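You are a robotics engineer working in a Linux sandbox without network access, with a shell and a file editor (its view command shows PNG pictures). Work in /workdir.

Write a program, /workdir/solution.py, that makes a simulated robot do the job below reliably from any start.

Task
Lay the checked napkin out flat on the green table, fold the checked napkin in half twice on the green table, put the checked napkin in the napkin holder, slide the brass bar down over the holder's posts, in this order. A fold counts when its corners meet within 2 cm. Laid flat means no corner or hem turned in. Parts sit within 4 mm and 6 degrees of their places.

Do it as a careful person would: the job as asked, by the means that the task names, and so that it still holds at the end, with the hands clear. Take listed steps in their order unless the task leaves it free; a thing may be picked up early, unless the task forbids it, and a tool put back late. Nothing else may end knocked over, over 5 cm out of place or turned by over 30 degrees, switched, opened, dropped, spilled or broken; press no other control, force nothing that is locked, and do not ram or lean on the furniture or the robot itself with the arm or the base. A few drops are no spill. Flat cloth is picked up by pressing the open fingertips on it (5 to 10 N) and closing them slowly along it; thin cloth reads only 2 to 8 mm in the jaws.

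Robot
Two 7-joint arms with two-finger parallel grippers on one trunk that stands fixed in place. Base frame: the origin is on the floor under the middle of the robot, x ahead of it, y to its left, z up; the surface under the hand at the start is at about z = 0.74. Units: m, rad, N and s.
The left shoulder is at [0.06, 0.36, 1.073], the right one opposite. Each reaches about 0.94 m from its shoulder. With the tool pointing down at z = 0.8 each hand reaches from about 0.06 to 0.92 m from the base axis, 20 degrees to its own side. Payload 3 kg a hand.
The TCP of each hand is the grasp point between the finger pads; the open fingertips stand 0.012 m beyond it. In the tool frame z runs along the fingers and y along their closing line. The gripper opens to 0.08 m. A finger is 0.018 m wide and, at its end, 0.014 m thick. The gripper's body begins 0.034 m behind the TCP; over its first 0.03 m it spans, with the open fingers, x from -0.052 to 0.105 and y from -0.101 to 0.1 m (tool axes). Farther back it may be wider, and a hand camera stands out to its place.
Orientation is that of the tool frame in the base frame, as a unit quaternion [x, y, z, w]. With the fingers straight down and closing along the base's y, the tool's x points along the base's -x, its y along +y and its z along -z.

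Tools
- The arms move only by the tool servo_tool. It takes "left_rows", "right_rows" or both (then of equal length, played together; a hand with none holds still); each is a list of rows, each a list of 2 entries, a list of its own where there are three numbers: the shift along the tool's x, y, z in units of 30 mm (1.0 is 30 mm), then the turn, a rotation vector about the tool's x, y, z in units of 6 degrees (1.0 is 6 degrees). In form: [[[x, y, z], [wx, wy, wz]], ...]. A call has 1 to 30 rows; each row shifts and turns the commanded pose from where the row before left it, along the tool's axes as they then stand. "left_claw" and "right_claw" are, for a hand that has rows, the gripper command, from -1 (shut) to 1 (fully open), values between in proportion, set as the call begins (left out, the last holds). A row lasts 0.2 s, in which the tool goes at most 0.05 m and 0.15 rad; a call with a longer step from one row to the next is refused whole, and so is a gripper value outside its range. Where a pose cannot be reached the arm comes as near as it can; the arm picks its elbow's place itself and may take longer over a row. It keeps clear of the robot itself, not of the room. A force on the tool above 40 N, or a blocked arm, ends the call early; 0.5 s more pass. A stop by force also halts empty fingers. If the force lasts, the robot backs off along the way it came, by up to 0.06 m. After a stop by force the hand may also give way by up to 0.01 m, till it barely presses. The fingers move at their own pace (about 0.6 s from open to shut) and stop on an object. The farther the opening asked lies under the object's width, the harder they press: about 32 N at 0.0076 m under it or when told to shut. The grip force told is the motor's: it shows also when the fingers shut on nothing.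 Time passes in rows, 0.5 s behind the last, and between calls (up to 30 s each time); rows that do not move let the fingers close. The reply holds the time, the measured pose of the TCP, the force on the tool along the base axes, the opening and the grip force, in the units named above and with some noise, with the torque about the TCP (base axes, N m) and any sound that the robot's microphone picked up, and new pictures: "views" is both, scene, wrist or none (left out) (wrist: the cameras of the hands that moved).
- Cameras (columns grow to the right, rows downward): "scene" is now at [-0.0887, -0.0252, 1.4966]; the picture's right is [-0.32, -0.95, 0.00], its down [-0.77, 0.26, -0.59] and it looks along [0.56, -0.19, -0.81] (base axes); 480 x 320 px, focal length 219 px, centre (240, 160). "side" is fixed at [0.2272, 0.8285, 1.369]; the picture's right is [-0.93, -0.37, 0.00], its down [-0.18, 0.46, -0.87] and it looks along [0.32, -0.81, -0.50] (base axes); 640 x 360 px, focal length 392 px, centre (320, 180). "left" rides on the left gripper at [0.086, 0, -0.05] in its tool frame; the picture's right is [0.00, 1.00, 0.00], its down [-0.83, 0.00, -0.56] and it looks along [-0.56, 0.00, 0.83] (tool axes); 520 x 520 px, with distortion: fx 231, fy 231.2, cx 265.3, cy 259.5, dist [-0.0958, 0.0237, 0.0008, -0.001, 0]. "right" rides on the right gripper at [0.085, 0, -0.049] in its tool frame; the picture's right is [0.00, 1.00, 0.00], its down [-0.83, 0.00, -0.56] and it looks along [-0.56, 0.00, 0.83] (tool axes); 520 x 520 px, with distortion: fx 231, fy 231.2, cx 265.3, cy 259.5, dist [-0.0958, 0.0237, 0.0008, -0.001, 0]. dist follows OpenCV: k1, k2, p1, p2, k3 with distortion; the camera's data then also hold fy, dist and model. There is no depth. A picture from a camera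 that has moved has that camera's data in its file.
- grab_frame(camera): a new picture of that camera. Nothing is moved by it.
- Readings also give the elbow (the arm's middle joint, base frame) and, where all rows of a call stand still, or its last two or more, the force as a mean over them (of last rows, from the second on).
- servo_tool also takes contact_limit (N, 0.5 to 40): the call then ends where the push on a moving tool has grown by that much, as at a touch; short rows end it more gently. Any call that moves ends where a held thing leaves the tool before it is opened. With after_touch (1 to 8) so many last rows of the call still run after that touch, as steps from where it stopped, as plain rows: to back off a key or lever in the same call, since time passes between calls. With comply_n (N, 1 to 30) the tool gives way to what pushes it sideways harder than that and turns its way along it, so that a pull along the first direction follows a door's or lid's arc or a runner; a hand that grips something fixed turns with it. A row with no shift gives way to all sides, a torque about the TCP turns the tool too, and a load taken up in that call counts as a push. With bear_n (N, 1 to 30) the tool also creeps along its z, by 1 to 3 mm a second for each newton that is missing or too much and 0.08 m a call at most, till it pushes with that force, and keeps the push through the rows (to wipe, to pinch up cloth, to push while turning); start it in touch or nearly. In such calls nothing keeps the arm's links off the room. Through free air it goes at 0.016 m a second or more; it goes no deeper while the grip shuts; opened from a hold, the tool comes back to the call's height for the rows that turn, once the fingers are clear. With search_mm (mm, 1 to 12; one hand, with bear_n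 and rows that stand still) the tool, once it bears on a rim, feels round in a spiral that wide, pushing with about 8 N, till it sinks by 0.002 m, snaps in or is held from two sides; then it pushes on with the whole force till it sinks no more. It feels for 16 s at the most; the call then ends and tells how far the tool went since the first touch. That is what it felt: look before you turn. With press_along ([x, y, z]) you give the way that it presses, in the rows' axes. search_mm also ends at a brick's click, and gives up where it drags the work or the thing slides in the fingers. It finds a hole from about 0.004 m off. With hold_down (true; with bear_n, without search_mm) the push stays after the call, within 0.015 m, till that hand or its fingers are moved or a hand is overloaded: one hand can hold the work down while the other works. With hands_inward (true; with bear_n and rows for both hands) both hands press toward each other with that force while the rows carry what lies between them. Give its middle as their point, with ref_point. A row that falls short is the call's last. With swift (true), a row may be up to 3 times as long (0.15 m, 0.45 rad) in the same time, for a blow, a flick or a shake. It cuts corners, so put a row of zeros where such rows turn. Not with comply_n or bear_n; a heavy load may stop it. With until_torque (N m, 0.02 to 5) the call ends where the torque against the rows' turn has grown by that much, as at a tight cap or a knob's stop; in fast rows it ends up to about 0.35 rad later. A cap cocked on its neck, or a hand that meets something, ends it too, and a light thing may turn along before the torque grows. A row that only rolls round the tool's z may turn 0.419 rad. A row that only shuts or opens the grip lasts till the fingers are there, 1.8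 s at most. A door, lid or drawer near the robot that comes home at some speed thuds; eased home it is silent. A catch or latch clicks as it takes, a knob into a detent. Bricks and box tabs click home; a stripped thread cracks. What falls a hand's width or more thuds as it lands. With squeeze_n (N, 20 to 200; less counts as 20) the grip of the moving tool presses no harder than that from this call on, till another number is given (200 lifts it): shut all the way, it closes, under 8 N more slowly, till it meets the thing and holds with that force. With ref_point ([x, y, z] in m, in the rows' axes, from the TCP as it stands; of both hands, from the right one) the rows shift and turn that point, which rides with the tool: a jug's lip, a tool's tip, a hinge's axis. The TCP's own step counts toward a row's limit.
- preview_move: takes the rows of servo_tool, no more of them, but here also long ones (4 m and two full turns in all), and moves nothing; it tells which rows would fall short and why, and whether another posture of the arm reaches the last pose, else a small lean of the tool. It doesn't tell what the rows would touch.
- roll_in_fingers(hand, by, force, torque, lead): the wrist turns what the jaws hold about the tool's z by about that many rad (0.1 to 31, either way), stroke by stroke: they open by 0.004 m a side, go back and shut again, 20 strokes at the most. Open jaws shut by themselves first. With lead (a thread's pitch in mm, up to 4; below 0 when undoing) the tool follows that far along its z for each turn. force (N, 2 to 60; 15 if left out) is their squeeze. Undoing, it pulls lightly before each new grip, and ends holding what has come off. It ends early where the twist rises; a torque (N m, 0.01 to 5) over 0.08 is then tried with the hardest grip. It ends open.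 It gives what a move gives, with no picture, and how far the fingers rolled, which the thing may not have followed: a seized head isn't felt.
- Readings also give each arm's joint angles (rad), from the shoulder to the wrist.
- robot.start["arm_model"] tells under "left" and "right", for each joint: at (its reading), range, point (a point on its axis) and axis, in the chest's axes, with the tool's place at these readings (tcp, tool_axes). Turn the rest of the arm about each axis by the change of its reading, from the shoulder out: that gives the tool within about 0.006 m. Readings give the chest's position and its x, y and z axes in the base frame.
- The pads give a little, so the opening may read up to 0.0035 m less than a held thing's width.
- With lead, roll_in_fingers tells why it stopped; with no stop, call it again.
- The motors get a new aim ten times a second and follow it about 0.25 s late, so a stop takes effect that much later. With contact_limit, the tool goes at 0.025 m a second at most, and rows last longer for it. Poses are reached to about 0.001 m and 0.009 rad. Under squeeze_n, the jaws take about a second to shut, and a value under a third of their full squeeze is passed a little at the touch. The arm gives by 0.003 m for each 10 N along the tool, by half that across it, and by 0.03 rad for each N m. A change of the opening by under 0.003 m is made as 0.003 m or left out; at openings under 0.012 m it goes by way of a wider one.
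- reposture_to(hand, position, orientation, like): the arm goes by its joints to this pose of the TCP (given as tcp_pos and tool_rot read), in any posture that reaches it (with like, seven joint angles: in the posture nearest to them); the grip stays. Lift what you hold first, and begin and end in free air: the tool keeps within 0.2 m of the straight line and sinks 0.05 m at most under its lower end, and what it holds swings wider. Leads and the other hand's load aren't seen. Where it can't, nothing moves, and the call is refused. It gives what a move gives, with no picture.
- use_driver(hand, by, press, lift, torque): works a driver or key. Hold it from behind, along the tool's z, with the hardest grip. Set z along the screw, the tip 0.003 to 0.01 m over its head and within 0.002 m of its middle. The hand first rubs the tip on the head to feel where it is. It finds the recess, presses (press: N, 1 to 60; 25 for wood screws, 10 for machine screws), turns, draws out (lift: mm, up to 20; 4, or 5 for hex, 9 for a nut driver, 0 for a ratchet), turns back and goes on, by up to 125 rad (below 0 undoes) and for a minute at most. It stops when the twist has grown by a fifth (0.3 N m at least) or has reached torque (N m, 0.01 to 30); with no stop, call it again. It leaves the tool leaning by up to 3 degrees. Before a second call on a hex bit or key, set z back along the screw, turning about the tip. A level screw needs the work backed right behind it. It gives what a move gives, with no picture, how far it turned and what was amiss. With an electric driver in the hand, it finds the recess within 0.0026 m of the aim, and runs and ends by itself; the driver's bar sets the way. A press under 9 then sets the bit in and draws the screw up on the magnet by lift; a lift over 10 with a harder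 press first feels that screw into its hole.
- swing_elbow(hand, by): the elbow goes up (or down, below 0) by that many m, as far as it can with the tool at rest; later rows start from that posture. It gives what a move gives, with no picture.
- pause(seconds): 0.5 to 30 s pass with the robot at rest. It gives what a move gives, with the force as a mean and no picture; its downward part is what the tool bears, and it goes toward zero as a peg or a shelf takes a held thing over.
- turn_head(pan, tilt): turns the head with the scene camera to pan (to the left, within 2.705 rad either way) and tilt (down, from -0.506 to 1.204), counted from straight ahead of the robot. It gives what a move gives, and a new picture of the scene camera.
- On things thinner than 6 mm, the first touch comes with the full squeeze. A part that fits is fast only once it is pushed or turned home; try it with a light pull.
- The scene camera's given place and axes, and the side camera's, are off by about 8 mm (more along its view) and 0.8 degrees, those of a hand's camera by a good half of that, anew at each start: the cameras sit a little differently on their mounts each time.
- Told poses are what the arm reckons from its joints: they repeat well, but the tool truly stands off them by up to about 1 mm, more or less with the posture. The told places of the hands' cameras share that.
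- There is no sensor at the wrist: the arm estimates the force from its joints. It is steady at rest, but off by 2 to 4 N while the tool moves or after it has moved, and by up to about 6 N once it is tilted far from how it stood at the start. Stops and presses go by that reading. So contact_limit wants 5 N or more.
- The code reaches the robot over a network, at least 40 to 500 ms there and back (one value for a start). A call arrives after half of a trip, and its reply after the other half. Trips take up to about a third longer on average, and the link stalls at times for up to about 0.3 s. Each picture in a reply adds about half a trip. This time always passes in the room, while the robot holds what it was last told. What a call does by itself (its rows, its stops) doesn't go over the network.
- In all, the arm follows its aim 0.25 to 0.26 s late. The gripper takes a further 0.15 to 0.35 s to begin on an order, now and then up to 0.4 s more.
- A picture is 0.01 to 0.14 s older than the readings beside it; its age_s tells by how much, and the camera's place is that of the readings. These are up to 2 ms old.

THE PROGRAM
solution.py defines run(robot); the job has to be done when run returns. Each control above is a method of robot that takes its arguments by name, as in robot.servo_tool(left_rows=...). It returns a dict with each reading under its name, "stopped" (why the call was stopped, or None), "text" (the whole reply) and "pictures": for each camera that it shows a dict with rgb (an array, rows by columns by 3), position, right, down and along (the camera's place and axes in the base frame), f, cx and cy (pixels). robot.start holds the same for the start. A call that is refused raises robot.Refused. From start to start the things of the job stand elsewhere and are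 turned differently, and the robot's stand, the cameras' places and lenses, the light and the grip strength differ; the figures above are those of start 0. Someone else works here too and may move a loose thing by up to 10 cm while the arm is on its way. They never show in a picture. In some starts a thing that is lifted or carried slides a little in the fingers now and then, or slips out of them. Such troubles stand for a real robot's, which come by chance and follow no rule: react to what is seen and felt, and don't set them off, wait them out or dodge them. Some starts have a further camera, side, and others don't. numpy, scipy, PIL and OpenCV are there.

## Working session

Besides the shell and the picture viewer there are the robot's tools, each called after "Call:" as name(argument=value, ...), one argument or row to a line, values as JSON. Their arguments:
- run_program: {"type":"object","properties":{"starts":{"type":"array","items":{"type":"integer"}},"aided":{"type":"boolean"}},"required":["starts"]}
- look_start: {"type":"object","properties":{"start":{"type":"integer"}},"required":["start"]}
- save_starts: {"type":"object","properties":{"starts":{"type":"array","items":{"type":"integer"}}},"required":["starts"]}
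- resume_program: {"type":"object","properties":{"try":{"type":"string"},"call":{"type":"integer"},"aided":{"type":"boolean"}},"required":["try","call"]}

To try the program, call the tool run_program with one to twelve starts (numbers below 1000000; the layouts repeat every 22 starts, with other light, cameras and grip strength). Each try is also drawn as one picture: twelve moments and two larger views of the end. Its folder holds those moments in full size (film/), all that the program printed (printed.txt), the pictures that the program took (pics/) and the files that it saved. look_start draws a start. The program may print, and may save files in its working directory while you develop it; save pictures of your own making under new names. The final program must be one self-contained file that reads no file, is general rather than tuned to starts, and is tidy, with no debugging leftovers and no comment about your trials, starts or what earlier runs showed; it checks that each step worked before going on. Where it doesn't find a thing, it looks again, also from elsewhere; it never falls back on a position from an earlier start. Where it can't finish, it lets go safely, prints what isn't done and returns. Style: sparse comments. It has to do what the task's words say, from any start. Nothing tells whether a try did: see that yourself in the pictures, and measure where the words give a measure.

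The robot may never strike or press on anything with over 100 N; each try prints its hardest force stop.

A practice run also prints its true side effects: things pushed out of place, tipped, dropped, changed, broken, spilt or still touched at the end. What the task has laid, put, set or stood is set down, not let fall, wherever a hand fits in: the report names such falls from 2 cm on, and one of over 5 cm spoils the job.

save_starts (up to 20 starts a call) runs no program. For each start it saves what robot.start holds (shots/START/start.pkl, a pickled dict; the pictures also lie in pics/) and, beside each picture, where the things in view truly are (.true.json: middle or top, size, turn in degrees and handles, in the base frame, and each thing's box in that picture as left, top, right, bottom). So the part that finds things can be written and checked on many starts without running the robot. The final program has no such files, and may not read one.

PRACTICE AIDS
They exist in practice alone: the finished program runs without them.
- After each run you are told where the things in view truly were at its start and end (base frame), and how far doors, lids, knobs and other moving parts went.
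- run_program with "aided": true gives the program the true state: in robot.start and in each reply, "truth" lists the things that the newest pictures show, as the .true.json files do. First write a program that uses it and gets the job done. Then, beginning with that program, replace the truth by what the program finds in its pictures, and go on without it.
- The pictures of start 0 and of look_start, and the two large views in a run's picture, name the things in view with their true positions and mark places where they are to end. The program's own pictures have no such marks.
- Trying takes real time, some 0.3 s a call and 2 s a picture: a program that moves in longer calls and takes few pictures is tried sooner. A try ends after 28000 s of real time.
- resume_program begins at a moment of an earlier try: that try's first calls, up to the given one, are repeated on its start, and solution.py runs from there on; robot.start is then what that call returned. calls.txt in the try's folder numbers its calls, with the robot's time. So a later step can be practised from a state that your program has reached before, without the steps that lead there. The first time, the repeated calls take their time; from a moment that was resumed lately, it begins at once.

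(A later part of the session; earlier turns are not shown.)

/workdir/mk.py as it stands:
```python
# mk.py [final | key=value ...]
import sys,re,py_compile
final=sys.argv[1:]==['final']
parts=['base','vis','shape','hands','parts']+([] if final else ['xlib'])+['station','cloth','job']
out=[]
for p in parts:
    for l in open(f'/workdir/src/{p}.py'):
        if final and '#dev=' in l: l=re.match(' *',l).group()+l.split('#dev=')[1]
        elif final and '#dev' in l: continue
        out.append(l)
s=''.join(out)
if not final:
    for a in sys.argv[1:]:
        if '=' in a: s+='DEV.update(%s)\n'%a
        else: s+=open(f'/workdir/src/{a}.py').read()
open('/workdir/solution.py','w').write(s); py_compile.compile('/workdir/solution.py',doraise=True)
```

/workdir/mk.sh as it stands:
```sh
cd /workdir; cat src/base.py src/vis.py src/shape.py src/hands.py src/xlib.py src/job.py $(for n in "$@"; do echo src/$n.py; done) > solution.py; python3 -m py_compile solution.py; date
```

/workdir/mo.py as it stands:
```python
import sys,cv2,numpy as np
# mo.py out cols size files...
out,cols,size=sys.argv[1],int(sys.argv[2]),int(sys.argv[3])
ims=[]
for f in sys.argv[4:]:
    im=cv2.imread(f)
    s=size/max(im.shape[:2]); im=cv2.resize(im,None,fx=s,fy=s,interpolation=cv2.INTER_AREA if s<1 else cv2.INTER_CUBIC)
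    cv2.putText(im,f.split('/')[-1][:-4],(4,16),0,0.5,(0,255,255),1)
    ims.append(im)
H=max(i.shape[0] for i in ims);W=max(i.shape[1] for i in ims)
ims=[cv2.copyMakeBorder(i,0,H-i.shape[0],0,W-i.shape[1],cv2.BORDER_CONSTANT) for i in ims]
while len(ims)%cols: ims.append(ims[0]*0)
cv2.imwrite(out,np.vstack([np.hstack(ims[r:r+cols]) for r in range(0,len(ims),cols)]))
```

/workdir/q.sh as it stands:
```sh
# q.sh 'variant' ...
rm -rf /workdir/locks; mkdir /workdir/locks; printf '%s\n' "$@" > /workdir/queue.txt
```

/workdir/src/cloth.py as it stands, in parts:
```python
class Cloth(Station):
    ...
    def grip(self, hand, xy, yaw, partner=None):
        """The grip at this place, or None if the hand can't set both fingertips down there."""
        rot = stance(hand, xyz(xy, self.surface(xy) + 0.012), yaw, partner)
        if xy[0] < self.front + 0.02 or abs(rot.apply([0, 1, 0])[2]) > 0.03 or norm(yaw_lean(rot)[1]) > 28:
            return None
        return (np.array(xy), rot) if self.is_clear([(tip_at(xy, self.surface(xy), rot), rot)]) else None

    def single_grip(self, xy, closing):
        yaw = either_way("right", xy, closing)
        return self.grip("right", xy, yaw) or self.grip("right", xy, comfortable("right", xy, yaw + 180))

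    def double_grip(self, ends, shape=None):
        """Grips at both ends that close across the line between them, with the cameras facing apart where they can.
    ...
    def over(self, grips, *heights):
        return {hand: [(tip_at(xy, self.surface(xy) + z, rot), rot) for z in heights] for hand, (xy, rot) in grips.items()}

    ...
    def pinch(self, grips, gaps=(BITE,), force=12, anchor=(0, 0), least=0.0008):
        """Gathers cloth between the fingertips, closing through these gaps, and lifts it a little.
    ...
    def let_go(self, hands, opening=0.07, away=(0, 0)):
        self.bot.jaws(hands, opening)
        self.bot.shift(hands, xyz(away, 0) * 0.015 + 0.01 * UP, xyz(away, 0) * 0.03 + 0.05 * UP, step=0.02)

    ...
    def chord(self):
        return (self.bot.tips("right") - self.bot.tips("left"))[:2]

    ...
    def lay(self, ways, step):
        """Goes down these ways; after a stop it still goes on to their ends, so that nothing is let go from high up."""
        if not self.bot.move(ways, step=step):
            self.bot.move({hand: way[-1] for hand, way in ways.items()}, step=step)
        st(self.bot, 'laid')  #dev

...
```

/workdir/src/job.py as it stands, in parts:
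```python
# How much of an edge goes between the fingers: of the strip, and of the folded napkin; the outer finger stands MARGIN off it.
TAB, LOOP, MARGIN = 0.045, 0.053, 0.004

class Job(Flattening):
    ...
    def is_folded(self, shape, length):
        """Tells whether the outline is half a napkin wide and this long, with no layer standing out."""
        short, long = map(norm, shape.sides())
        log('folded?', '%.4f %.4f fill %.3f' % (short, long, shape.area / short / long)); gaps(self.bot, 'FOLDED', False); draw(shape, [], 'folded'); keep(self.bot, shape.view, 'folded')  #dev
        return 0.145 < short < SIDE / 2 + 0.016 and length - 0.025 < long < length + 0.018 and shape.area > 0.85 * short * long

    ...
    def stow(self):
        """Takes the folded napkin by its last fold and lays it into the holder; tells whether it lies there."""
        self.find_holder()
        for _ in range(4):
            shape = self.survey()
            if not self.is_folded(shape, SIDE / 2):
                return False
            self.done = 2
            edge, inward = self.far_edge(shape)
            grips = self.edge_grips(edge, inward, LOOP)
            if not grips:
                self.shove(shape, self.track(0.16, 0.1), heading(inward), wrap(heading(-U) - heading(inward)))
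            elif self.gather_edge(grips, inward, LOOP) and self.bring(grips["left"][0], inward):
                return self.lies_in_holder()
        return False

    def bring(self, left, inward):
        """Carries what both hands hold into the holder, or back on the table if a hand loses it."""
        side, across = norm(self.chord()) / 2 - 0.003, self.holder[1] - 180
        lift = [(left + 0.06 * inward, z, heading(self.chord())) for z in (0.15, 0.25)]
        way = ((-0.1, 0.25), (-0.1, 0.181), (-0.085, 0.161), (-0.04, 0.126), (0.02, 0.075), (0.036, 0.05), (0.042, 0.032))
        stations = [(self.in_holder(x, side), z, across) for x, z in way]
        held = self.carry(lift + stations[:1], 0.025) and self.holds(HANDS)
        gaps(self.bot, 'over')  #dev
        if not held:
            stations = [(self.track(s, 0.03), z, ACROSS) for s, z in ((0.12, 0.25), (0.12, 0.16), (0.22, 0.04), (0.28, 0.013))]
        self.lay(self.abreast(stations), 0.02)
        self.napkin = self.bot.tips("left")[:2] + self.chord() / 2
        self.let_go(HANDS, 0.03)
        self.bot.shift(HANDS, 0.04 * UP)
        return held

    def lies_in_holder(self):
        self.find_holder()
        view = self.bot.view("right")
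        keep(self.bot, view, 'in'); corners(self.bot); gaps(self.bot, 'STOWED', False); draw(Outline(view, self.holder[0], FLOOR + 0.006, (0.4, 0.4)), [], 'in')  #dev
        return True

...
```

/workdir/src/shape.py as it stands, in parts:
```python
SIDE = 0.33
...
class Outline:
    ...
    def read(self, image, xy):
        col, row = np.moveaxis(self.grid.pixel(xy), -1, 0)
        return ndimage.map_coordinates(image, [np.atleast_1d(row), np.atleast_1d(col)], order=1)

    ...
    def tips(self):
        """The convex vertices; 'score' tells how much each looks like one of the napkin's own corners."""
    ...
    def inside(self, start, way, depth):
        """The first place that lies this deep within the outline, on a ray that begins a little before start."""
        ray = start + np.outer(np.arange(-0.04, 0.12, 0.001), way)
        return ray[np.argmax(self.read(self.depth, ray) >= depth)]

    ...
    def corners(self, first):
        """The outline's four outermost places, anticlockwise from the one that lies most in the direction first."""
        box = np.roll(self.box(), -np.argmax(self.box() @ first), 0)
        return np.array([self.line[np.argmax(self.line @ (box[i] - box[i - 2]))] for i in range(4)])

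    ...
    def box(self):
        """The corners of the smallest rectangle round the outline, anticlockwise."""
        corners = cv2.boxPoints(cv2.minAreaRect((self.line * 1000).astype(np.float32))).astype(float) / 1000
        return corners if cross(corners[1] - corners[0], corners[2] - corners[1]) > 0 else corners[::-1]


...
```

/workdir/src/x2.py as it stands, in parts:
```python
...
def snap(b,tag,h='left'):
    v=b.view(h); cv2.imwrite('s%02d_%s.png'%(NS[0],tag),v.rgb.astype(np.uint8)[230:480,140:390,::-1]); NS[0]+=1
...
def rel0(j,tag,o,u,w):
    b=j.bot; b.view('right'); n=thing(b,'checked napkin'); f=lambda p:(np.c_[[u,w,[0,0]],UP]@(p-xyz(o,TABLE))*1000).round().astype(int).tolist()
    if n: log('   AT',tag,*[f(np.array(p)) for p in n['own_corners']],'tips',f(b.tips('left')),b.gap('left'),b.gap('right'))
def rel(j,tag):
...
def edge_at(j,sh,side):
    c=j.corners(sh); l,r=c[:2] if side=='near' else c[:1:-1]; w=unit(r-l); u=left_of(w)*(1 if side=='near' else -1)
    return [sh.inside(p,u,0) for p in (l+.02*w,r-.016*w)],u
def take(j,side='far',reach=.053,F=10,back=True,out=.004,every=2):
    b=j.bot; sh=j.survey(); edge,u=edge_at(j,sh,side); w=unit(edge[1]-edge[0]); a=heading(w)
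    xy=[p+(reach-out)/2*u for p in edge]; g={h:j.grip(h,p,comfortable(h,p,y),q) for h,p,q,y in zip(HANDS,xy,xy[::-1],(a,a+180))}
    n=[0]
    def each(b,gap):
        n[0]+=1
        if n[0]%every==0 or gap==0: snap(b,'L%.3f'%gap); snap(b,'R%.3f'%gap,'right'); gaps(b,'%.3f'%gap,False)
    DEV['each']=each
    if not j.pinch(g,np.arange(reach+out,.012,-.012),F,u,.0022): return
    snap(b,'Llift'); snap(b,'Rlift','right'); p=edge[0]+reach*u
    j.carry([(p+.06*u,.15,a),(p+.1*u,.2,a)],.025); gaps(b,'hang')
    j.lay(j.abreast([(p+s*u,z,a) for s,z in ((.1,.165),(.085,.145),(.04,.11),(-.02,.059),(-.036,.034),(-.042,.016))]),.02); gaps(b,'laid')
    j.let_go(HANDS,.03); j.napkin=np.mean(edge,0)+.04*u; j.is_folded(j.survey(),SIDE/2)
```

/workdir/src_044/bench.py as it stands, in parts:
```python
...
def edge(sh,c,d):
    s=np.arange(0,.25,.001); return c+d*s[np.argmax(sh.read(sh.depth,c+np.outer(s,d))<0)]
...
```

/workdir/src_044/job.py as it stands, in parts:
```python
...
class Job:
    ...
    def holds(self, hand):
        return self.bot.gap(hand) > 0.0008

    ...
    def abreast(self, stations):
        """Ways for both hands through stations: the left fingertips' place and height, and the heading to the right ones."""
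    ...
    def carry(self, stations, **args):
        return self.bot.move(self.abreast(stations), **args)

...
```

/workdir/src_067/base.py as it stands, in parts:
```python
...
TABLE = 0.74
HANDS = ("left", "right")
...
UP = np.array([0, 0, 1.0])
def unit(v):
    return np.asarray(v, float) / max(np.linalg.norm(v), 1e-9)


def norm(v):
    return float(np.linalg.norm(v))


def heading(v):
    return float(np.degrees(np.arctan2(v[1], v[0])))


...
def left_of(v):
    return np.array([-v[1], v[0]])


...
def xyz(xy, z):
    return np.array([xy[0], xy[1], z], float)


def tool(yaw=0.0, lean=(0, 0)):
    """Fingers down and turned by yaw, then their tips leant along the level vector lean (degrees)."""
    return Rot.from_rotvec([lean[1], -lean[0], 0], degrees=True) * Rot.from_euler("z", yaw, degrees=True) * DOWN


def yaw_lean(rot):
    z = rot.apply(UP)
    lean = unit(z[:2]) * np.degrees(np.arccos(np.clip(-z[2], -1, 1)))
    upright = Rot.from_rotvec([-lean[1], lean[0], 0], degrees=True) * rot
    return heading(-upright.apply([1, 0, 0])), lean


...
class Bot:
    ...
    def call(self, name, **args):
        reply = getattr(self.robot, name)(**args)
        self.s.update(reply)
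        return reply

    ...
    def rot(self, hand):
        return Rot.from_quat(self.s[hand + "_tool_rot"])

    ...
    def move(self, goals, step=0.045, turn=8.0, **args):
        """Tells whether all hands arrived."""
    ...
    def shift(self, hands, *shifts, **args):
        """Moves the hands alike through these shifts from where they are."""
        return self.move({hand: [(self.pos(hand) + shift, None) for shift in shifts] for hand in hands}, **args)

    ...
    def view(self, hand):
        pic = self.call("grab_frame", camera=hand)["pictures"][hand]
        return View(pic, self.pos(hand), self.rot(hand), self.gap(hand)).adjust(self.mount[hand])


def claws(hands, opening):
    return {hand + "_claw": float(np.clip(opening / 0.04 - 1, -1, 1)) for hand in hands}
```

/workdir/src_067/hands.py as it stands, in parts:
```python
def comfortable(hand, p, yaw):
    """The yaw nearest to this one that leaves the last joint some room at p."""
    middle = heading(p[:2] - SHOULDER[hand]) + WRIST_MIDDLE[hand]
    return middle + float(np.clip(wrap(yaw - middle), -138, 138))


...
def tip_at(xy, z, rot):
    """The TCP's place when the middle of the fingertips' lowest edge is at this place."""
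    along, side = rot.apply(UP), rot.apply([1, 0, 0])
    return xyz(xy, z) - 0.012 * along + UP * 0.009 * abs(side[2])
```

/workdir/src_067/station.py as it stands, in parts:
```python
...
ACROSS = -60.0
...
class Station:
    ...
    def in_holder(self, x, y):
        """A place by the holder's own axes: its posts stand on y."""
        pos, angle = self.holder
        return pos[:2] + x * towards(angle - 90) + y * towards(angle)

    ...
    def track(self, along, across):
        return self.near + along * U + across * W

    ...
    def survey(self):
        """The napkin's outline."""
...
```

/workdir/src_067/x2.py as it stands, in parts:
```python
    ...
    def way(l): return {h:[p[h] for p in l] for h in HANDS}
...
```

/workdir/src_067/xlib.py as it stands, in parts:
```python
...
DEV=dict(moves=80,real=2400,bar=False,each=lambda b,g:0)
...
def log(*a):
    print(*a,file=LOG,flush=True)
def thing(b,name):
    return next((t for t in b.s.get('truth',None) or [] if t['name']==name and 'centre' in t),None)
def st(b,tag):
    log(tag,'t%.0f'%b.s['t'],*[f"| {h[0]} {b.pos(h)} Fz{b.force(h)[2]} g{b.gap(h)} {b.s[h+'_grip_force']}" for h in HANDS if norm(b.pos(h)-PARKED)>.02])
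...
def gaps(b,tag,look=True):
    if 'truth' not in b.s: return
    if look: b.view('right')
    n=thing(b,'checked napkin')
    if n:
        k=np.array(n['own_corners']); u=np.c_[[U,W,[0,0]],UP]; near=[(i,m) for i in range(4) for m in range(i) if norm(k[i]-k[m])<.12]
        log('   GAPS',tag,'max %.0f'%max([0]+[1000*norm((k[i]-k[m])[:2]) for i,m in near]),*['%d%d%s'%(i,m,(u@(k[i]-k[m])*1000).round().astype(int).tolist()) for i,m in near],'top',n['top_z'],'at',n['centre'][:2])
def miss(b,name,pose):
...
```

```bash
cd /workdir; cat runs/{069,070,071}_start2/log.txt | grep -vE 'K call|REPOS' | cut -c1-170; python3 mo.py v/a.png 7 215 $(for r in 069 070 071; do ls runs/${r}_start2/s*.png | tail -6; ls runs/${r}_start2/d*.png; done)
```

```text
=== VARIANT take(j)
CRASH Traceback (most recent call last):
  File "solution.py", line 1394, in run
    try: _run(robot)
         ~~~~^^^^^^^
  File "solution.py", line 1374, in run
    exec(variant(),globals(),dict(j=j,b=j.bot))
    ~~~~^^^^^^^^^^^^^^^^^^^^^^^^^^^^^^^^^^^^^^^
  File "<string>", line 1, in <module>
  File "solution.py", line 1386, in take
    if not j.pinch(g,np.arange(reach+out,.012,-.012),F,u,.0022): return
           ~~~~~~~^^^^^^^^^^^^^^^^^^^^^^^^^^^^^^^^^^^^^^^^^^^^^
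  File "solution.py", line 836, in pinch
    if not self.touch(grips, gaps[0], force):
           ~~~~~~~~~~^^^^^^^^^^^^^^^^^^^^^^^
  File "solution.py", line 808, in touch
    arrived = self.bot.move(self.approach(grips), **claws(grips, opening))
                            ~~~~~~~~~~~~~^^^^^^^
  File "solution.py", line 802, in approach
    return self.arcs({hand: way[0] for hand, way in self.over(grips, 0.06).items()})
                                                    ~~~~~~~~~^^^^^^^^^^^^^
  File "solution.py", line 799, in over
    return {hand: [(tip_at(xy, self.surface(xy) + z, rot), rot) for z in heights] for hand, (xy, rot) in grips.items()}
                                                                                            ^^^^^^^^^
TypeError: cannot unpack non-iterable NoneType object

=== VARIANT take(j,reach=.036)
CRASH Traceback (most recent call last):
  File "solution.py", line 1394, in run
    try: _run(robot)
         ~~~~^^^^^^^
  File "solution.py", line 1374, in run
    exec(variant(),globals(),dict(j=j,b=j.bot))
    ~~~~^^^^^^^^^^^^^^^^^^^^^^^^^^^^^^^^^^^^^^^
  File "<string>", line 1, in <module>
  File "solution.py", line 1386, in take
    if not j.pinch(g,np.arange(reach+out,.012,-.012),F,u,.0022): return
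           ~~~~~~~^^^^^^^^^^^^^^^^^^^^^^^^^^^^^^^^^^^^^^^^^^^^^
  File "solution.py", line 836, in pinch
    if not self.touch(grips, gaps[0], force):
           ~~~~~~~~~~^^^^^^^^^^^^^^^^^^^^^^^
  File "solution.py", line 808, in touch
    arrived = self.bot.move(self.approach(grips), **claws(grips, opening))
                            ~~~~~~~~~~~~~^^^^^^^
  File "solution.py", line 802, in approach
    return self.arcs({hand: way[0] for hand, way in self.over(grips, 0.06).items()})
                                                    ~~~~~~~~~^^^^^^^^^^^^^
  File "solution.py", line 799, in over
    return {hand: [(tip_at(xy, self.surface(xy) + z, rot), rot) for z in heights] for hand, (xy, rot) in grips.items()}
                                                                                            ^^^^^^^^^
TypeError: cannot unpack non-iterable NoneType object

=== VARIANT take(j,"near",.045)
touch6 [ -3. -29.] t653 | l [ 0.376 -0.343  0.758] Fz8.8 g0.049 0.0 | r [ 0.44  -0.456  0.756] Fz11.6 g0.049 0.0
   GAPS 0.025 max 34 10[-8, -4, -1] 20[25, 2, 29] 21[34, 6, 30] 30[-2, 2, 16] 31[6, 6, 17] 32[-28, 0, -13] top 0.773 at [0.463, -0.364]
   GAPS 0.000 max 29 10[-25, -1, 0] 20[3, 1, 33] 21[28, 1, 33] 30[2, 11, 12] 31[27, 12, 12] 32[-2, 11, -21] top 0.777 at [0.465, -0.362]
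shut t662 | l [ 0.394 -0.333  0.758] Fz8.5 g0.0042 9.9 | r [ 0.459 -0.446  0.756] Fz13.2 g0.0053 30.9
lift t664 | l [ 0.413 -0.321  0.783] Fz1.6 g0.0038 8.5 | r [ 0.477 -0.435  0.782] Fz0.7 g0.0053 31.0
   GAPS hang max 12 20[2, 2, 33] 30[1, 12, 12] 32[-1, 10, -21] top 0.973 at [0.521, -0.336]
laid t673 | l [ 0.362 -0.35   0.77 ] Fz3.0 g0.0038 8.3 | r [ 0.424 -0.463  0.77 ] Fz1.2 g0.0053 30.6
   GAPS laid max 83 10[7, 82, -11] 20[2, 1, 33] 21[-5, -81, 44] 30[0, 12, 12] 31[-7, -71, 23] 32[-2, 11, -21] top 0.79 at [0.437, -0.381]
folded? 0.1702 0.1739 fill 0.953
   GAPS FOLDED max 87 10[32, 81, 0] 20[0, 0, 17] 21[-32, -81, 17] 30[-4, 5, 9] 31[-36, -76, 9] 32[-4, 5, -8] top 0.775 at [0.435, -0.383]
ls: cannot access 'runs/069_start2/s*.png': No such file or directory
ls: cannot access 'runs/069_start2/d*.png': No such file or directory
ls: cannot access 'runs/070_start2/s*.png': No such file or directory
ls: cannot access 'runs/070_start2/d*.png': No such file or directory
```

View /workdir/v/a.png

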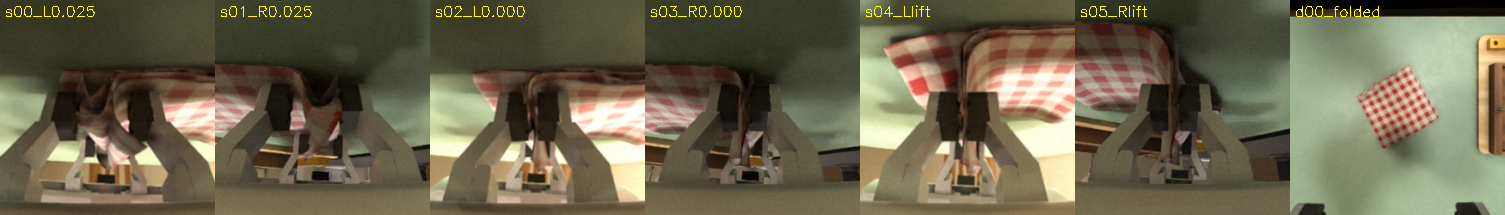

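```bash
cd /workdir; python3 - <<'E'
s=open('src/x2.py').read()
s=s.replace("g={h:j.grip(h,p,comfortable(h,p,y),q) for h,p,q,y in zip(HANDS,xy,xy[::-1],(a,a+180))}\n    n=[0]","g=j.double_grip(xy); log('yaws',[yaw_lean(r) for _,r in g.values()])\n    n=[0]").replace("every=2):","every=2,step=.012):").replace("np.arange(reach+out,.012,-.012),F,u,.0022","np.arange(reach+out,.012,-step),F,u,.0022")
open('src/x2.py','w').write(s)
E
python3 mk.py x2 guard; sh q.sh 'take(j,step=.006,every=3)' 'take(j,reach=.036)'
```

```text
(no output)
```

Call:
resume_program(
  try="068_start2",
  call=298,
  aided=true,
)

```text
start 2: the program ran to its end; ended at 698 s after 37 calls; force stops 0; side effects: none; picture: runs/072_start2/film.png
truly, at the start (base frame, m): checked napkin middle [0.547, -0.731, 0.76], its own corners [[0.65, -0.701, 0.741], [0.567, -0.777, 0.741], [0.573, -0.781, 0.778], [0.492, -0.62, 0.741]], 26% lying open; green table top [0.596, -0.3, 0.74], turned -90.0 degrees; napkin holder top [0.442, -0.02, 0.756], turned -90.0 degrees; brass bar middle [0.277, -0.02, 0.757], turned -90.0 degrees; napkin holder middle [0.442, -0.02, 0.784], turned -90.0 degrees; slim maple board middle [0.405, -0.02, 0.745], turned -90.0 degrees
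truly, at the end (base frame, m): checked napkin middle [0.485, -0.347, 0.745], its own corners [[0.386, -0.306, 0.741], [0.379, -0.336, 0.741], [0.388, -0.301, 0.748], [0.381, -0.313, 0.749]], 25% lying open; green table top [0.596, -0.3, 0.74], turned -90.0 degrees; napkin holder top [0.442, -0.02, 0.756], turned -90.0 degrees; brass bar middle [0.277, -0.02, 0.757], turned -90.0 degrees; napkin holder middle [0.442, -0.02, 0.784], turned -90.0 degrees
```

Call:
resume_program(
  try="068_start2",
  call=298,
  aided=true,
)

```text
start 2: the program ran to its end; ended at 668 s after 25 calls; force stops 0; side effects: none; picture: runs/073_start2/film.png
truly, at the start (base frame, m): checked napkin middle [0.547, -0.731, 0.76], its own corners [[0.65, -0.701, 0.741], [0.567, -0.777, 0.741], [0.573, -0.781, 0.778], [0.492, -0.62, 0.741]], 26% lying open; green table top [0.596, -0.3, 0.74], turned -90.0 degrees; napkin holder top [0.442, -0.02, 0.756], turned -90.0 degrees; brass bar middle [0.277, -0.02, 0.757], turned -90.0 degrees; napkin holder middle [0.442, -0.02, 0.784], turned -90.0 degrees; slim maple board middle [0.405, -0.02, 0.745], turned -90.0 degrees
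truly, at the end (base frame, m): checked napkin middle [0.46, -0.37, 0.743], its own corners [[0.347, -0.358, 0.741], [0.351, -0.353, 0.741], [0.366, -0.332, 0.748], [0.353, -0.361, 0.751]], 26% lying open; green table top [0.596, -0.3, 0.74], turned -90.0 degrees; napkin holder top [0.442, -0.02, 0.756], turned -90.0 degrees; brass bar middle [0.277, -0.02, 0.757], turned -90.0 degrees; napkin holder middle [0.442, -0.02, 0.784], turned -90.0 degrees; slim maple board middle [0.405, -0.02, 0.745], turned -90.0 degrees
```

```bash
cd /workdir; cat runs/{072,073}_start2/log.txt | grep -vE 'K call|REPOS' | cut -c1-170; python3 mo.py v/a.png 5 280 runs/072_start2/s*.png runs/072_start2/d*.png runs/073_start2/s*.png runs/073_start2/d*.png
```

```text
=== VARIANT take(j,step=.006,every=3)
yaws [(120.85612524032987, array([  8.719, -14.594])), (117.51062816455483, array([-7.853, 15.078]))]
touch6 [35.  4.] t653 | l [ 0.487 -0.276  0.757] Fz9.0 g0.057 0.1 | r [ 0.551 -0.398  0.756] Fz8.5 g0.057 0.1
   GAPS 0.039 max 9 10[9, -2, 0] 20[7, 4, 9] 21[-2, 6, 9] 30[4, 3, 9] 31[-5, 5, 9] 32[-3, -1, 0] top 0.758 at [0.461, -0.364]
   GAPS 0.021 max 9 10[9, -1, 0] 20[7, 4, 9] 21[-2, 5, 9] 30[3, 4, 9] 31[-5, 5, 9] 32[-4, 0, 0] top 0.761 at [0.457, -0.366]
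   GAPS 0.000 max 11 10[9, -2, 0] 20[11, 1, 8] 21[2, 2, 8] 30[4, 5, 10] 31[-5, 6, 10] 32[-7, 4, 2] top 0.762 at [0.453, -0.369]
shut t677 | l [ 0.465 -0.289  0.758] Fz9.6 g0.0063 23.5 | r [ 0.529 -0.408  0.756] Fz8.8 g0.0042 5.7
lift t679 | l [ 0.446 -0.298  0.783] Fz3.1 g0.0059 23.0 | r [ 0.51  -0.419  0.784] Fz0.2 g0.0038 4.4
   GAPS hang max 30 10[-9, 25, -27] 20[-14, -4, 22] 21[-5, -29, 49] 30[-12, 8, 4] 31[-3, -17, 31] 32[2, 13, -18] top 0.956 at [0.397, -0.395]
laid t688 | l [ 0.498 -0.269  0.77 ] Fz3.4 g0.0059 22.9 | r [ 0.563 -0.39   0.77 ] Fz2.3 g0.0038 4.5
   GAPS laid max 36 10[-21, 22, 0] 20[4, -3, 7] 21[25, -26, 7] 30[-7, 4, 8] 31[14, -18, 8] 32[-11, 7, 1] top 0.776 at [0.481, -0.349]
folded? 0.1726 0.1738 fill 0.952
   GAPS FOLDED max 36 10[-21, 22, 0] 20[4, -3, 7] 21[25, -26, 7] 30[-8, 4, 8] 31[13, -19, 8] 32[-12, 7, 1] top 0.775 at [0.485, -0.347]
=== VARIANT take(j,reach=.036)
yaws [(121.4849856789891, array([  8.879, -14.497])), (117.51062816455483, array([-7.853, 15.078]))]
touch6 [13. 28.] t655 | l [ 0.494 -0.273  0.757] Fz11.2 g0.0399 0.1 | r [ 0.558 -0.393  0.756] Fz8.4 g0.0399 0.1
   !! 15 servo_tool 658.4 stopped in row 4 (left hand): the held thing left the tool; the commanded pose is now the measured one
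   GAPS 0.016 max 13 10[9, -2, 0] 20[13, -2, 8] 21[4, 0, 8] 30[4, 3, 10] 31[-5, 5, 10] 32[-9, 5, 2] top 0.761 at [0.458, -0.367]
   GAPS 0.000 max 24 10[10, -3, 0] 20[22, -9, 8] 21[13, -6, 8] 30[5, 4, 10] 31[-5, 6, 10] 32[-18, 13, 2] top 0.76 at [0.456, -0.374]
shut t662 | l [ 0.481 -0.281  0.758] Fz6.5 g0.0021 15.2 | r [ 0.545 -0.401  0.756] Fz7.0 g0.0021 43.0
lift t664 | l [ 0.481 -0.281  0.758] Fz6.5 g0.0021 15.2 | r [ 0.545 -0.401  0.756] Fz7.1 g0.0021 43.1
MISS
[ WARN:0@0.044] global loadsave.cpp:275 findDecoder imread_('runs/073_start2/d*.png'): can't open/read file: check file path/integrity
Traceback (most recent call last):
  File "/workdir/mo.py", line 7, in <module>
    s=size/max(im.shape[:2]); im=cv2.resize(im,None,fx=s,fy=s,interpolation=cv2.INTER_AREA if s<1 else cv2.INTER_CUBIC)
               ^^^^^^^^
AttributeError: 'NoneType' object has no attribute 'shape'
```

View /workdir/v/a.png

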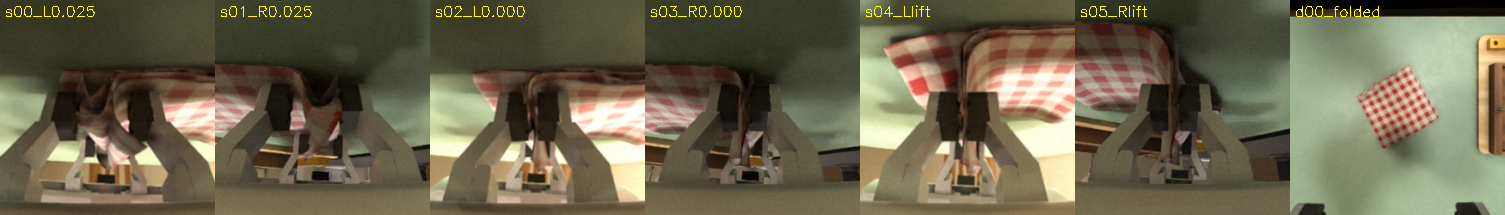

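```bash
cd /workdir; python3 mo.py v/a.png 5 280 runs/072_start2/s*.png runs/072_start2/d*.png runs/073_start2/s*.png
```

```text
(no output)
```

View /workdir/v/a.png

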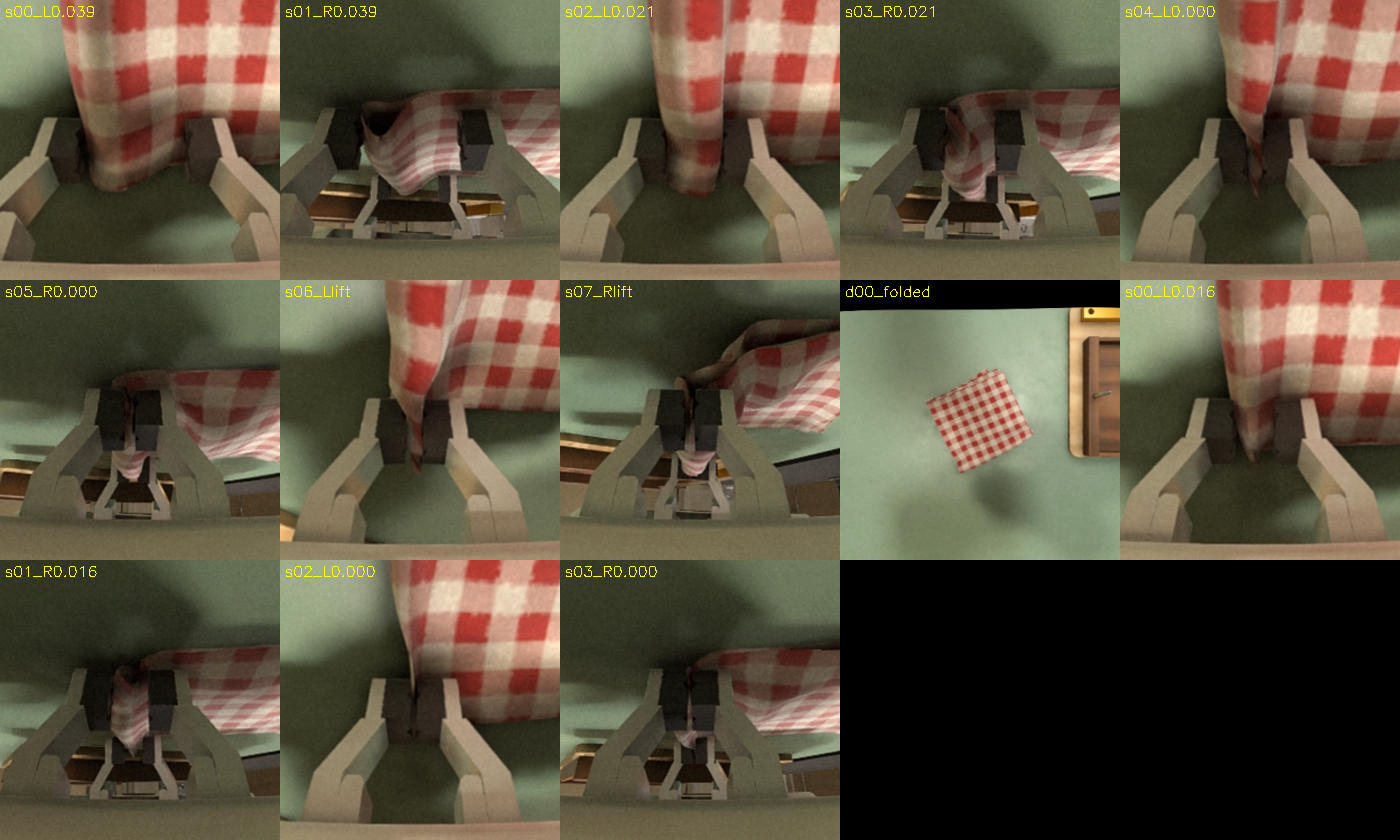

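```bash
cd /workdir; cat >> src/x2.py <<'E'
def apex(j,reach=.055,out=.002,F=10):
    b=j.bot; sh=j.survey(); c=j.corners(sh); u=unit(c[0]-c[2]); e=sh.inside(c[2],u,0); xy=e+(reach-out)/2*u
    g={'right':j.single_grip(xy,heading(u))}; rot=g['right'][1]; b.move({'left':(xyz(xy+.25*left_of(-u),TABLE+.14),tool(heading(-u)-90,35*-left_of(-u)))})
    if not j.pinch(g,np.arange(reach+out,.012,-.012),F,u,.0022): return
    snap(b,'Rlift','right'); p=e+reach*u; way=lambda l:{'right':[(tip_at(p+s*u,TABLE+z,rot),rot) for s,z in l]}
    b.move(way(((.07,.15),(.12,.26))),step=.025); b.call('pause',seconds=1); gaps(b,'hang'); b.call('grab_frame',camera='left'); b.call('grab_frame',camera='scene')
    j.lay(way(((.13,.21),(.11,.18),(.05,.13),(-.02,.07),(-.05,.034),(-.06,.016))),.02); gaps(b,'laid')
    j.let_go(['right'],.03); j.napkin=e+.06*u; j.is_folded(j.survey(),SIDE/2)
E
python3 mk.py x2 guard; sh q.sh 'take(j,reach=.075,every=9)' 'apex(j)'
```

```text
(no output)
```

Call:
resume_program(
  try="068_start2",
  call=298,
  aided=true,
)

```text
start 2: the program ran to its end; ended at 680 s after 30 calls; force stops 0; side effects: none; picture: runs/074_start2/film.png
truly, at the start (base frame, m): checked napkin middle [0.547, -0.731, 0.76], its own corners [[0.65, -0.701, 0.741], [0.567, -0.777, 0.741], [0.573, -0.781, 0.778], [0.492, -0.62, 0.741]], 26% lying open; green table top [0.596, -0.3, 0.74], turned -90.0 degrees; napkin holder top [0.442, -0.02, 0.756], turned -90.0 degrees; brass bar middle [0.277, -0.02, 0.757], turned -90.0 degrees; napkin holder middle [0.442, -0.02, 0.784], turned -90.0 degrees; slim maple board middle [0.405, -0.02, 0.745], turned -90.0 degrees
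truly, at the end (base frame, m): checked napkin middle [0.489, -0.352, 0.751], its own corners [[0.43, -0.303, 0.741], [0.43, -0.306, 0.742], [0.388, -0.319, 0.753], [0.399, -0.341, 0.741]], 22% lying open; green table top [0.596, -0.3, 0.74], turned -90.0 degrees; napkin holder top [0.442, -0.02, 0.756], turned -90.0 degrees; brass bar middle [0.277, -0.02, 0.757], turned -90.0 degrees; napkin holder middle [0.442, -0.02, 0.784], turned -90.0 degrees
```

Call:
resume_program(
  try="068_start2",
  call=298,
  aided=true,
)

```text
start 2: the program ran to its end; ended at 686 s after 31 calls; force stops 0; side effects: none; picture: runs/075_start2/film.png
truly, at the start (base frame, m): checked napkin middle [0.547, -0.731, 0.76], its own corners [[0.65, -0.701, 0.741], [0.567, -0.777, 0.741], [0.573, -0.781, 0.778], [0.492, -0.62, 0.741]], 26% lying open; green table top [0.596, -0.3, 0.74], turned -90.0 degrees; napkin holder top [0.442, -0.02, 0.756], turned -90.0 degrees; brass bar middle [0.277, -0.02, 0.757], turned -90.0 degrees; napkin holder middle [0.442, -0.02, 0.784], turned -90.0 degrees; slim maple board middle [0.405, -0.02, 0.745], turned -90.0 degrees
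truly, at the end (base frame, m): checked napkin middle [0.514, -0.376, 0.757], its own corners [[0.447, -0.339, 0.741], [0.468, -0.315, 0.743], [0.445, -0.336, 0.756], [0.434, -0.343, 0.757]], 20% lying open; green table top [0.596, -0.3, 0.74], turned -90.0 degrees; napkin holder top [0.442, -0.02, 0.756], turned -90.0 degrees; brass bar middle [0.277, -0.02, 0.757], turned -90.0 degrees; napkin holder middle [0.442, -0.02, 0.784], turned -90.0 degrees
```

```bash
cd /workdir; sed -i 's/^    im=cv2.imread(f)/    im=cv2.imread(f)\n    if im is None: continue/' mo.py; cat runs/{074,075}_start2/log.txt | grep -vE 'K call|REPOS' | cut -c1-170; python3 mo.py v/a.png 5 280 runs/074_start2/s*.png runs/074_start2/d*.png runs/075_start2/s*.png runs/075_start2/pics/*{left,scene}.png runs/075_start2/d*.png
```

```text
=== VARIANT take(j,reach=.075,every=9)
yaws [(-62.48937183544516, array([  7.853, -15.078])), (117.51062816455483, array([-7.853, 15.078]))]
touch5 [-10.  21.] t650 | l [ 0.478 -0.282  0.758] Fz10.0 g0.0801 0.0 | r [ 0.541 -0.402  0.755] Fz10.8 g0.0798 0.0
   GAPS 0.000 max 12 10[9, -2, 0] 20[12, 2, 7] 21[2, 4, 7] 30[3, 4, 10] 31[-6, 6, 10] 32[-8, 2, 3] top 0.776 at [0.446, -0.373]
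shut t661 | l [ 0.447 -0.299  0.758] Fz9.6 g0.0049 43.2 | r [ 0.509 -0.418  0.757] Fz9.5 g0.0038 42.4
lift t663 | l [ 0.428 -0.308  0.782] Fz2.9 g0.0046 43.3 | r [ 0.489 -0.428  0.783] Fz0.9 g0.0038 43.6
   GAPS hang max 20 10[0, 6, 3] 20[-17, -4, 20] 21[-17, -10, 17] 30[-11, 7, 4] 31[-11, 1, 1] 32[7, 11, -16] top 0.973 at [0.381, -0.407]
laid t671 | l [ 0.48  -0.281  0.77 ] Fz3.3 g0.0046 43.7 | r [ 0.542 -0.4    0.771] Fz1.8 g0.0038 42.8
   GAPS laid max 50 10[-1, 2, 2] 20[-44, -9, 12] 21[-43, -11, 10] 30[-47, 17, 1] 31[-46, 15, -1] 32[-2, 26, -11] top 0.79 at [0.483, -0.354]
folded? 0.1490 0.1800 fill 0.936
   GAPS FOLDED max 49 10[-2, 3, 1] 20[-44, -7, 12] 21[-43, -10, 11] 30[-46, 17, 0] 31[-44, 15, -1] 32[-1, 25, -12] top 0.77 at [0.489, -0.352]
=== VARIANT apex(j)
touch6 [30.] t655 | l [ 0.617 -0.149  0.879] Fz2.0 g0.0801 0.1 | r [ 0.552 -0.391  0.754] Fz11.4 g0.0567 0.1
shut t661 | l [ 0.617 -0.149  0.879] Fz1.6 g0.0801 0.1 | r [ 0.528 -0.384  0.754] Fz11.4 g0.0024 43.7
lift t663 | l [ 0.617 -0.149  0.879] Fz1.8 g0.0801 0.1 | r [ 0.506 -0.378  0.78 ] Fz0.2 g0.0024 43.2
   GAPS hang max 48 10[22, -12, 4] 20[-16, -17, 20] 21[-37, -5, 16] 30[-26, -14, 6] 31[-48, -2, 2] 32[-11, 3, -14] top 1.011 at [0.412, -0.339]
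laid t674 | l [ 0.617 -0.149  0.879] Fz1.8 g0.0801 0.0 | r [ 0.583 -0.4    0.768] Fz1.7 g0.0024 42.5
   GAPS laid max 45 10[30, -10, 2] 20[-1, -3, 16] 21[-31, 8, 14] 30[-14, -2, 15] 31[-44, 8, 13] 32[-13, 1, -1] top 0.798 at [0.514, -0.376]
folded? 0.1584 0.1755 fill 0.808
   GAPS FOLDED max 44 10[30, -10, 2] 20[0, -4, 15] 21[-30, 7, 13] 30[-13, -3, 16] 31[-43, 7, 14] 32[-13, 1, 1] top 0.799 at [0.514, -0.376]
```

View /workdir/v/a.png

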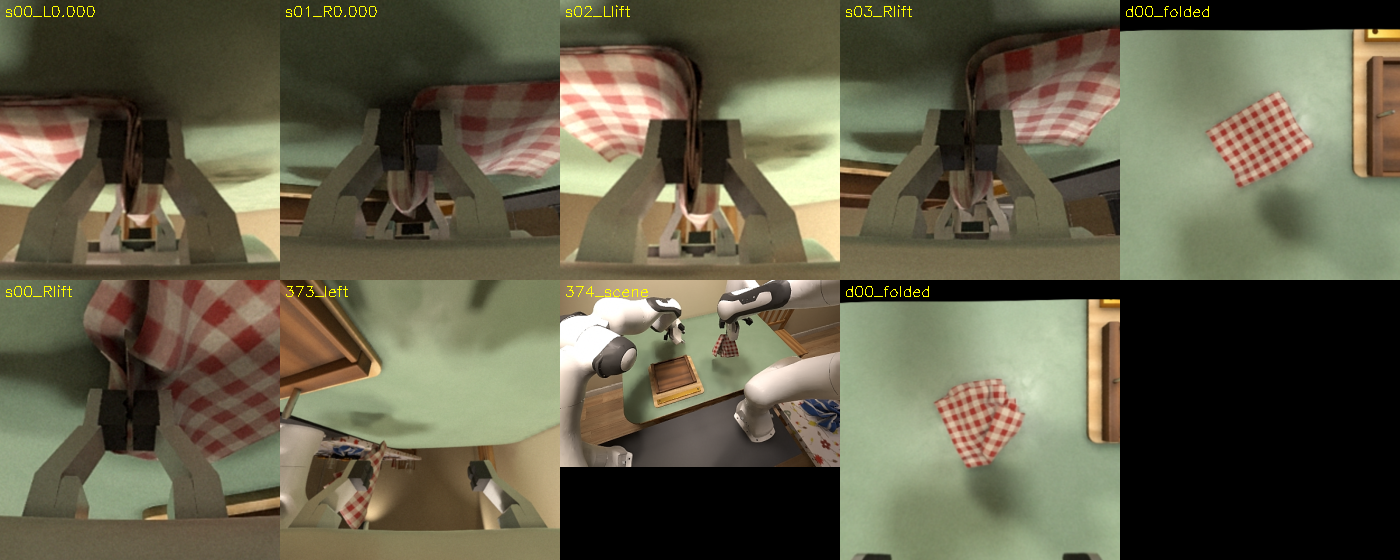

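```bash
cd /workdir; python3 - <<'E'
s=open('src/job.py').read()
a,b=s.index("    def bring"),s.index("    def lies_in_holder")
new='''    def bring(self, middle, inward):
        """Carries what both hands hold into the holder, or back on the table if a hand loses it."""
        left, along = self.bot.tips("left")[:2], unit(self.chord())
        lift = [(left + s * inward, z, heading(along)) for s, z in ((0.03, 0.08), (0.04, 0.21))]
        way = ((-0.09, 0.21), (-0.092, 0.125), (-0.09, 0.11), (-0.066, 0.103), (-0.04, 0.089), (-0.016, 0.067), (0.002, 0.043), (0.01, 0.028))
        stations = [(self.in_holder((left - middle) @ along, y), z, self.holder[1] - 90) for y, z in way]
        held = self.carry(lift + stations[:1], 0.025) and self.holds(HANDS)
        gaps(self.bot, 'over'); log('   tips', self.bot.tips('left'), self.bot.tips('right')); corners(self.bot)  #dev
        if not held:
            stations = [(self.track(s, 0.05), z, ACROSS) for s, z in ((0.12, 0.21), (0.12, 0.16), (0.2, 0.08), (0.28, 0.013))]
        self.lay(self.abreast(stations), 0.012)
        gaps(self.bot, 'laid'); corners(self.bot)  #dev
        self.napkin = self.bot.tips("left")[:2] + self.chord() / 2
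        self.let_go(HANDS, 0.045)
        self.bot.shift(HANDS, 0.04 * UP)
        return held

'''
s=s[:a]+new+s[b:]
s=s.replace('self.bring(grips["left"][0], inward)','self.bring(shape.box().mean(0), inward)').replace("0.045, 0.053, 0.004","0.045, 0.075, 0.004")
open('src/job.py','w').write(s)
E
python3 mk.py x2 guard; sh q.sh 'j.stow()'
```

```text
(no output)
```

Call:
resume_program(
  try="068_start2",
  call=298,
  aided=true,
)

```text
start 2: the program ran to its end; ended at 697 s after 31 calls; force stops 0; side effects: none; picture: runs/076_start2/film.png
truly, at the start (base frame, m): checked napkin middle [0.547, -0.731, 0.76], its own corners [[0.65, -0.701, 0.741], [0.567, -0.777, 0.741], [0.573, -0.781, 0.778], [0.492, -0.62, 0.741]], 26% lying open; green table top [0.596, -0.3, 0.74], turned -90.0 degrees; napkin holder top [0.442, -0.02, 0.756], turned -90.0 degrees; brass bar middle [0.277, -0.02, 0.757], turned -90.0 degrees; napkin holder middle [0.442, -0.02, 0.784], turned -90.0 degrees; slim maple board middle [0.405, -0.02, 0.745], turned -90.0 degrees
truly, at the end (base frame, m): checked napkin middle [0.442, -0.038, 0.767], its own corners [[0.373, -0.095, 0.757], [0.373, -0.084, 0.757], [0.367, -0.105, 0.767], [0.381, -0.112, 0.757]], 21% lying open; green table top [0.596, -0.3, 0.74], turned -90.0 degrees; napkin holder top [0.442, -0.02, 0.756], turned -90.0 degrees; brass bar middle [0.277, -0.02, 0.757], turned -90.0 degrees; napkin holder middle [0.442, -0.02, 0.784], turned -90.0 degrees; slim maple board middle [0.405, -0.02, 0.745], turned -90.0 degrees
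```

```bash
cd /workdir; cat runs/076_start2/log.txt | grep -vE 'part|FOUND|REPOS' | cut -c1-170; python3 mo.py v/a.png 4 360 $(ls runs/076_start2/pics/*right.png | tail -4 | head -2) runs/076_start2/d*in.png  runs/076_start2/film/06*
```

```text
=== VARIANT j.stow()
     K call 4 real 5 [[0.35, -0.336, 0.741], [0.357, -0.33, 0.741], [0.357, -0.337, 0.75], [0.355, -0.337, 0.75]] 0.26 top 0.756
folded? 0.1737 0.1750 fill 0.972
   GAPS FOLDED max 9 10[9, -2, 0] 20[6, 4, 9] 21[-4, 6, 9] 30[4, 3, 9] 31[-5, 5, 9] 32[-2, -1, 0] top 0.756 at [0.46, -0.364]
touch4 [-17.  22.] t652 | l [ 0.478 -0.281  0.757] Fz9.2 g0.0801 0.0 | r [ 0.541 -0.402  0.755] Fz10.7 g0.0798 0.1
shut t664 | l [ 0.446 -0.298  0.758] Fz10.0 g0.0066 24.0 | r [ 0.509 -0.419  0.756] Fz11.1 g0.0038 42.6
lift t665 | l [ 0.426 -0.306  0.782] Fz3.2 g0.0063 22.2 | r [ 0.49  -0.428  0.782] Fz0.9 g0.0038 43.5
   GAPS over max 24 10[-3, -1, 3] 20[-18, 16, 24] 21[-15, 17, 21] 30[-1, 18, 5] 31[2, 18, 2] 32[17, 2, -19] top 0.984 at [0.443, -0.114]
   tips [ 0.377 -0.109  0.952] [ 0.508 -0.11   0.954]
     K call 21 real 97 [[0.376, -0.109, 0.827], [0.373, -0.11, 0.83], [0.368, -0.132, 0.851], [0.384, -0.125, 0.832]] 0.07 top 0.984
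laid t678 | l [ 0.375 -0.009  0.782] Fz2.7 g0.0063 22.0 | r [ 0.512 -0.008  0.783] Fz2.6 g0.0038 42.8
   GAPS laid max 28 10[6, -9, 0] 20[-11, 4, 12] 21[-17, 13, 12] 30[-1, 18, 0] 31[-7, 27, 0] 32[9, 14, -12] top 0.802 at [0.443, -0.042]
     K call 23 real 124 [[0.373, -0.095, 0.757], [0.374, -0.084, 0.757], [0.366, -0.104, 0.769], [0.381, -0.111, 0.757]] 0.18 top 0.802
     K call 30 real 148 [[0.373, -0.095, 0.757], [0.373, -0.084, 0.757], [0.367, -0.105, 0.767], [0.381, -0.112, 0.757]] 0.21 top 0.786
   GAPS STOWED max 29 10[5, -10, 0] 20[-10, 6, 10] 21[-16, 15, 10] 30[-2, 19, 0] 31[-7, 28, 0] 32[9, 13, -10] top 0.786 at [0.442, -0.038]
```

View /workdir/v/a.png

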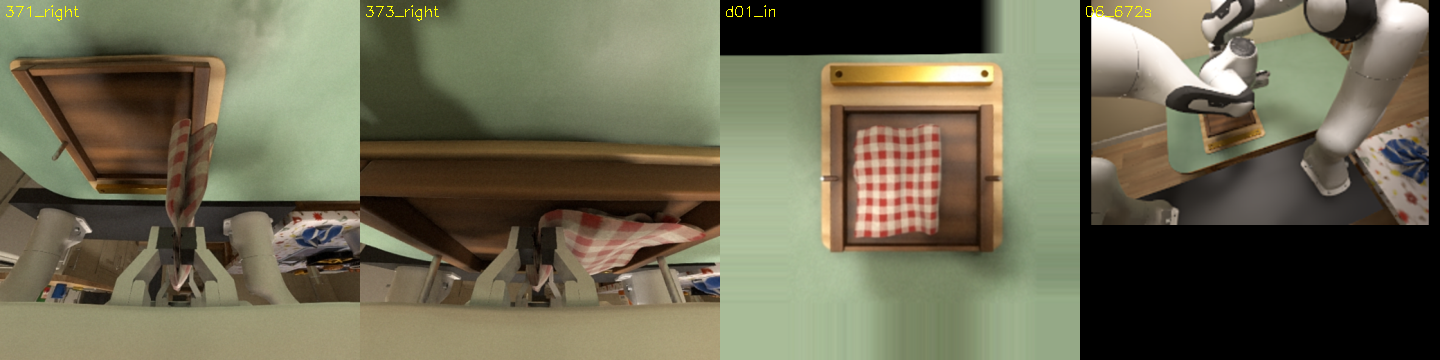

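```bash
cd /workdir; cat >> src/x2.py <<'E'
def rev(j,on=.012,opening=.073,F=10,Fr=8,L=.115,step=.012,more=.007):
    b=j.bot; sh=j.survey(); edge,u=edge_at(j,sh,'far'); w=unit(edge[1]-edge[0]); a=heading(w)
    g=j.double_grip([p+(on+opening/2)*u for p in edge]); o=edge[0]
    def at(tag):
        b.view('right'); n=thing(b,'checked napkin'); f=lambda p:(np.c_[[u,w,[0,0]],UP]@(p-xyz(o,TABLE))*1000).round().astype(int).tolist()
        k=np.array(n['own_corners']); log('   AT',tag,*[f(k[i]) for i in (1,0,3,2)],'tips',f(b.tips('left')),'top',n['top_z'],'max %.0f'%max(1000*norm((p-q)[:2]) for p in k for q in k))
    at('start'); DEV['each']=lambda b,gap:gap or at('shut')
    if not j.pinch(g,np.arange(opening,.012,-step),F,u,.0022): return
    snap(b,'Llift'); snap(b,'Rlift','right'); p=o+(on+opening)*u
    j.carry([(p+.03*u,.08,a),(p+.08*u,.17,a)],.025); at('hang')
    j.lay(j.abreast([(p+s*u,z,a) for s,z in ((.08,L+.01),(.075,L-.012),(.04,L-.025),(0,L-.055),(-.04,.03),(-.07,.016))]),.015); at('laid')
    g={h:(b.tips(h)[:2],b.rot(h)) for h in HANDS}; b.move(j.over(g,.008),step=.004); b.move(j.over(g,.005-.00025*Fr),step=.003); st(b,'down'); snap(b,'Ldown')
    last=.005
    for op in np.linspace(.005,min(opening+more,.08),7)[1:]:
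        b.shift(HANDS,*np.outer((.3,.7,1,1),xyz(u,0))*(op-last)/2,**claws(HANDS,op)); last=op
        if abs(op-.043)<.006: snap(b,'Lhalf')
    st(b,'opened'); snap(b,'Lopen'); at('open')
    b.shift(HANDS,.05*UP); j.napkin=np.mean(edge,0)+.08*u; j.is_folded(j.survey(),SIDE/2); at('end')
E
python3 mk.py x2 guard; sh q.sh 'rev(j)' 'rev(j,on=-.004,opening=.079)'
```

```text
(no output)
```

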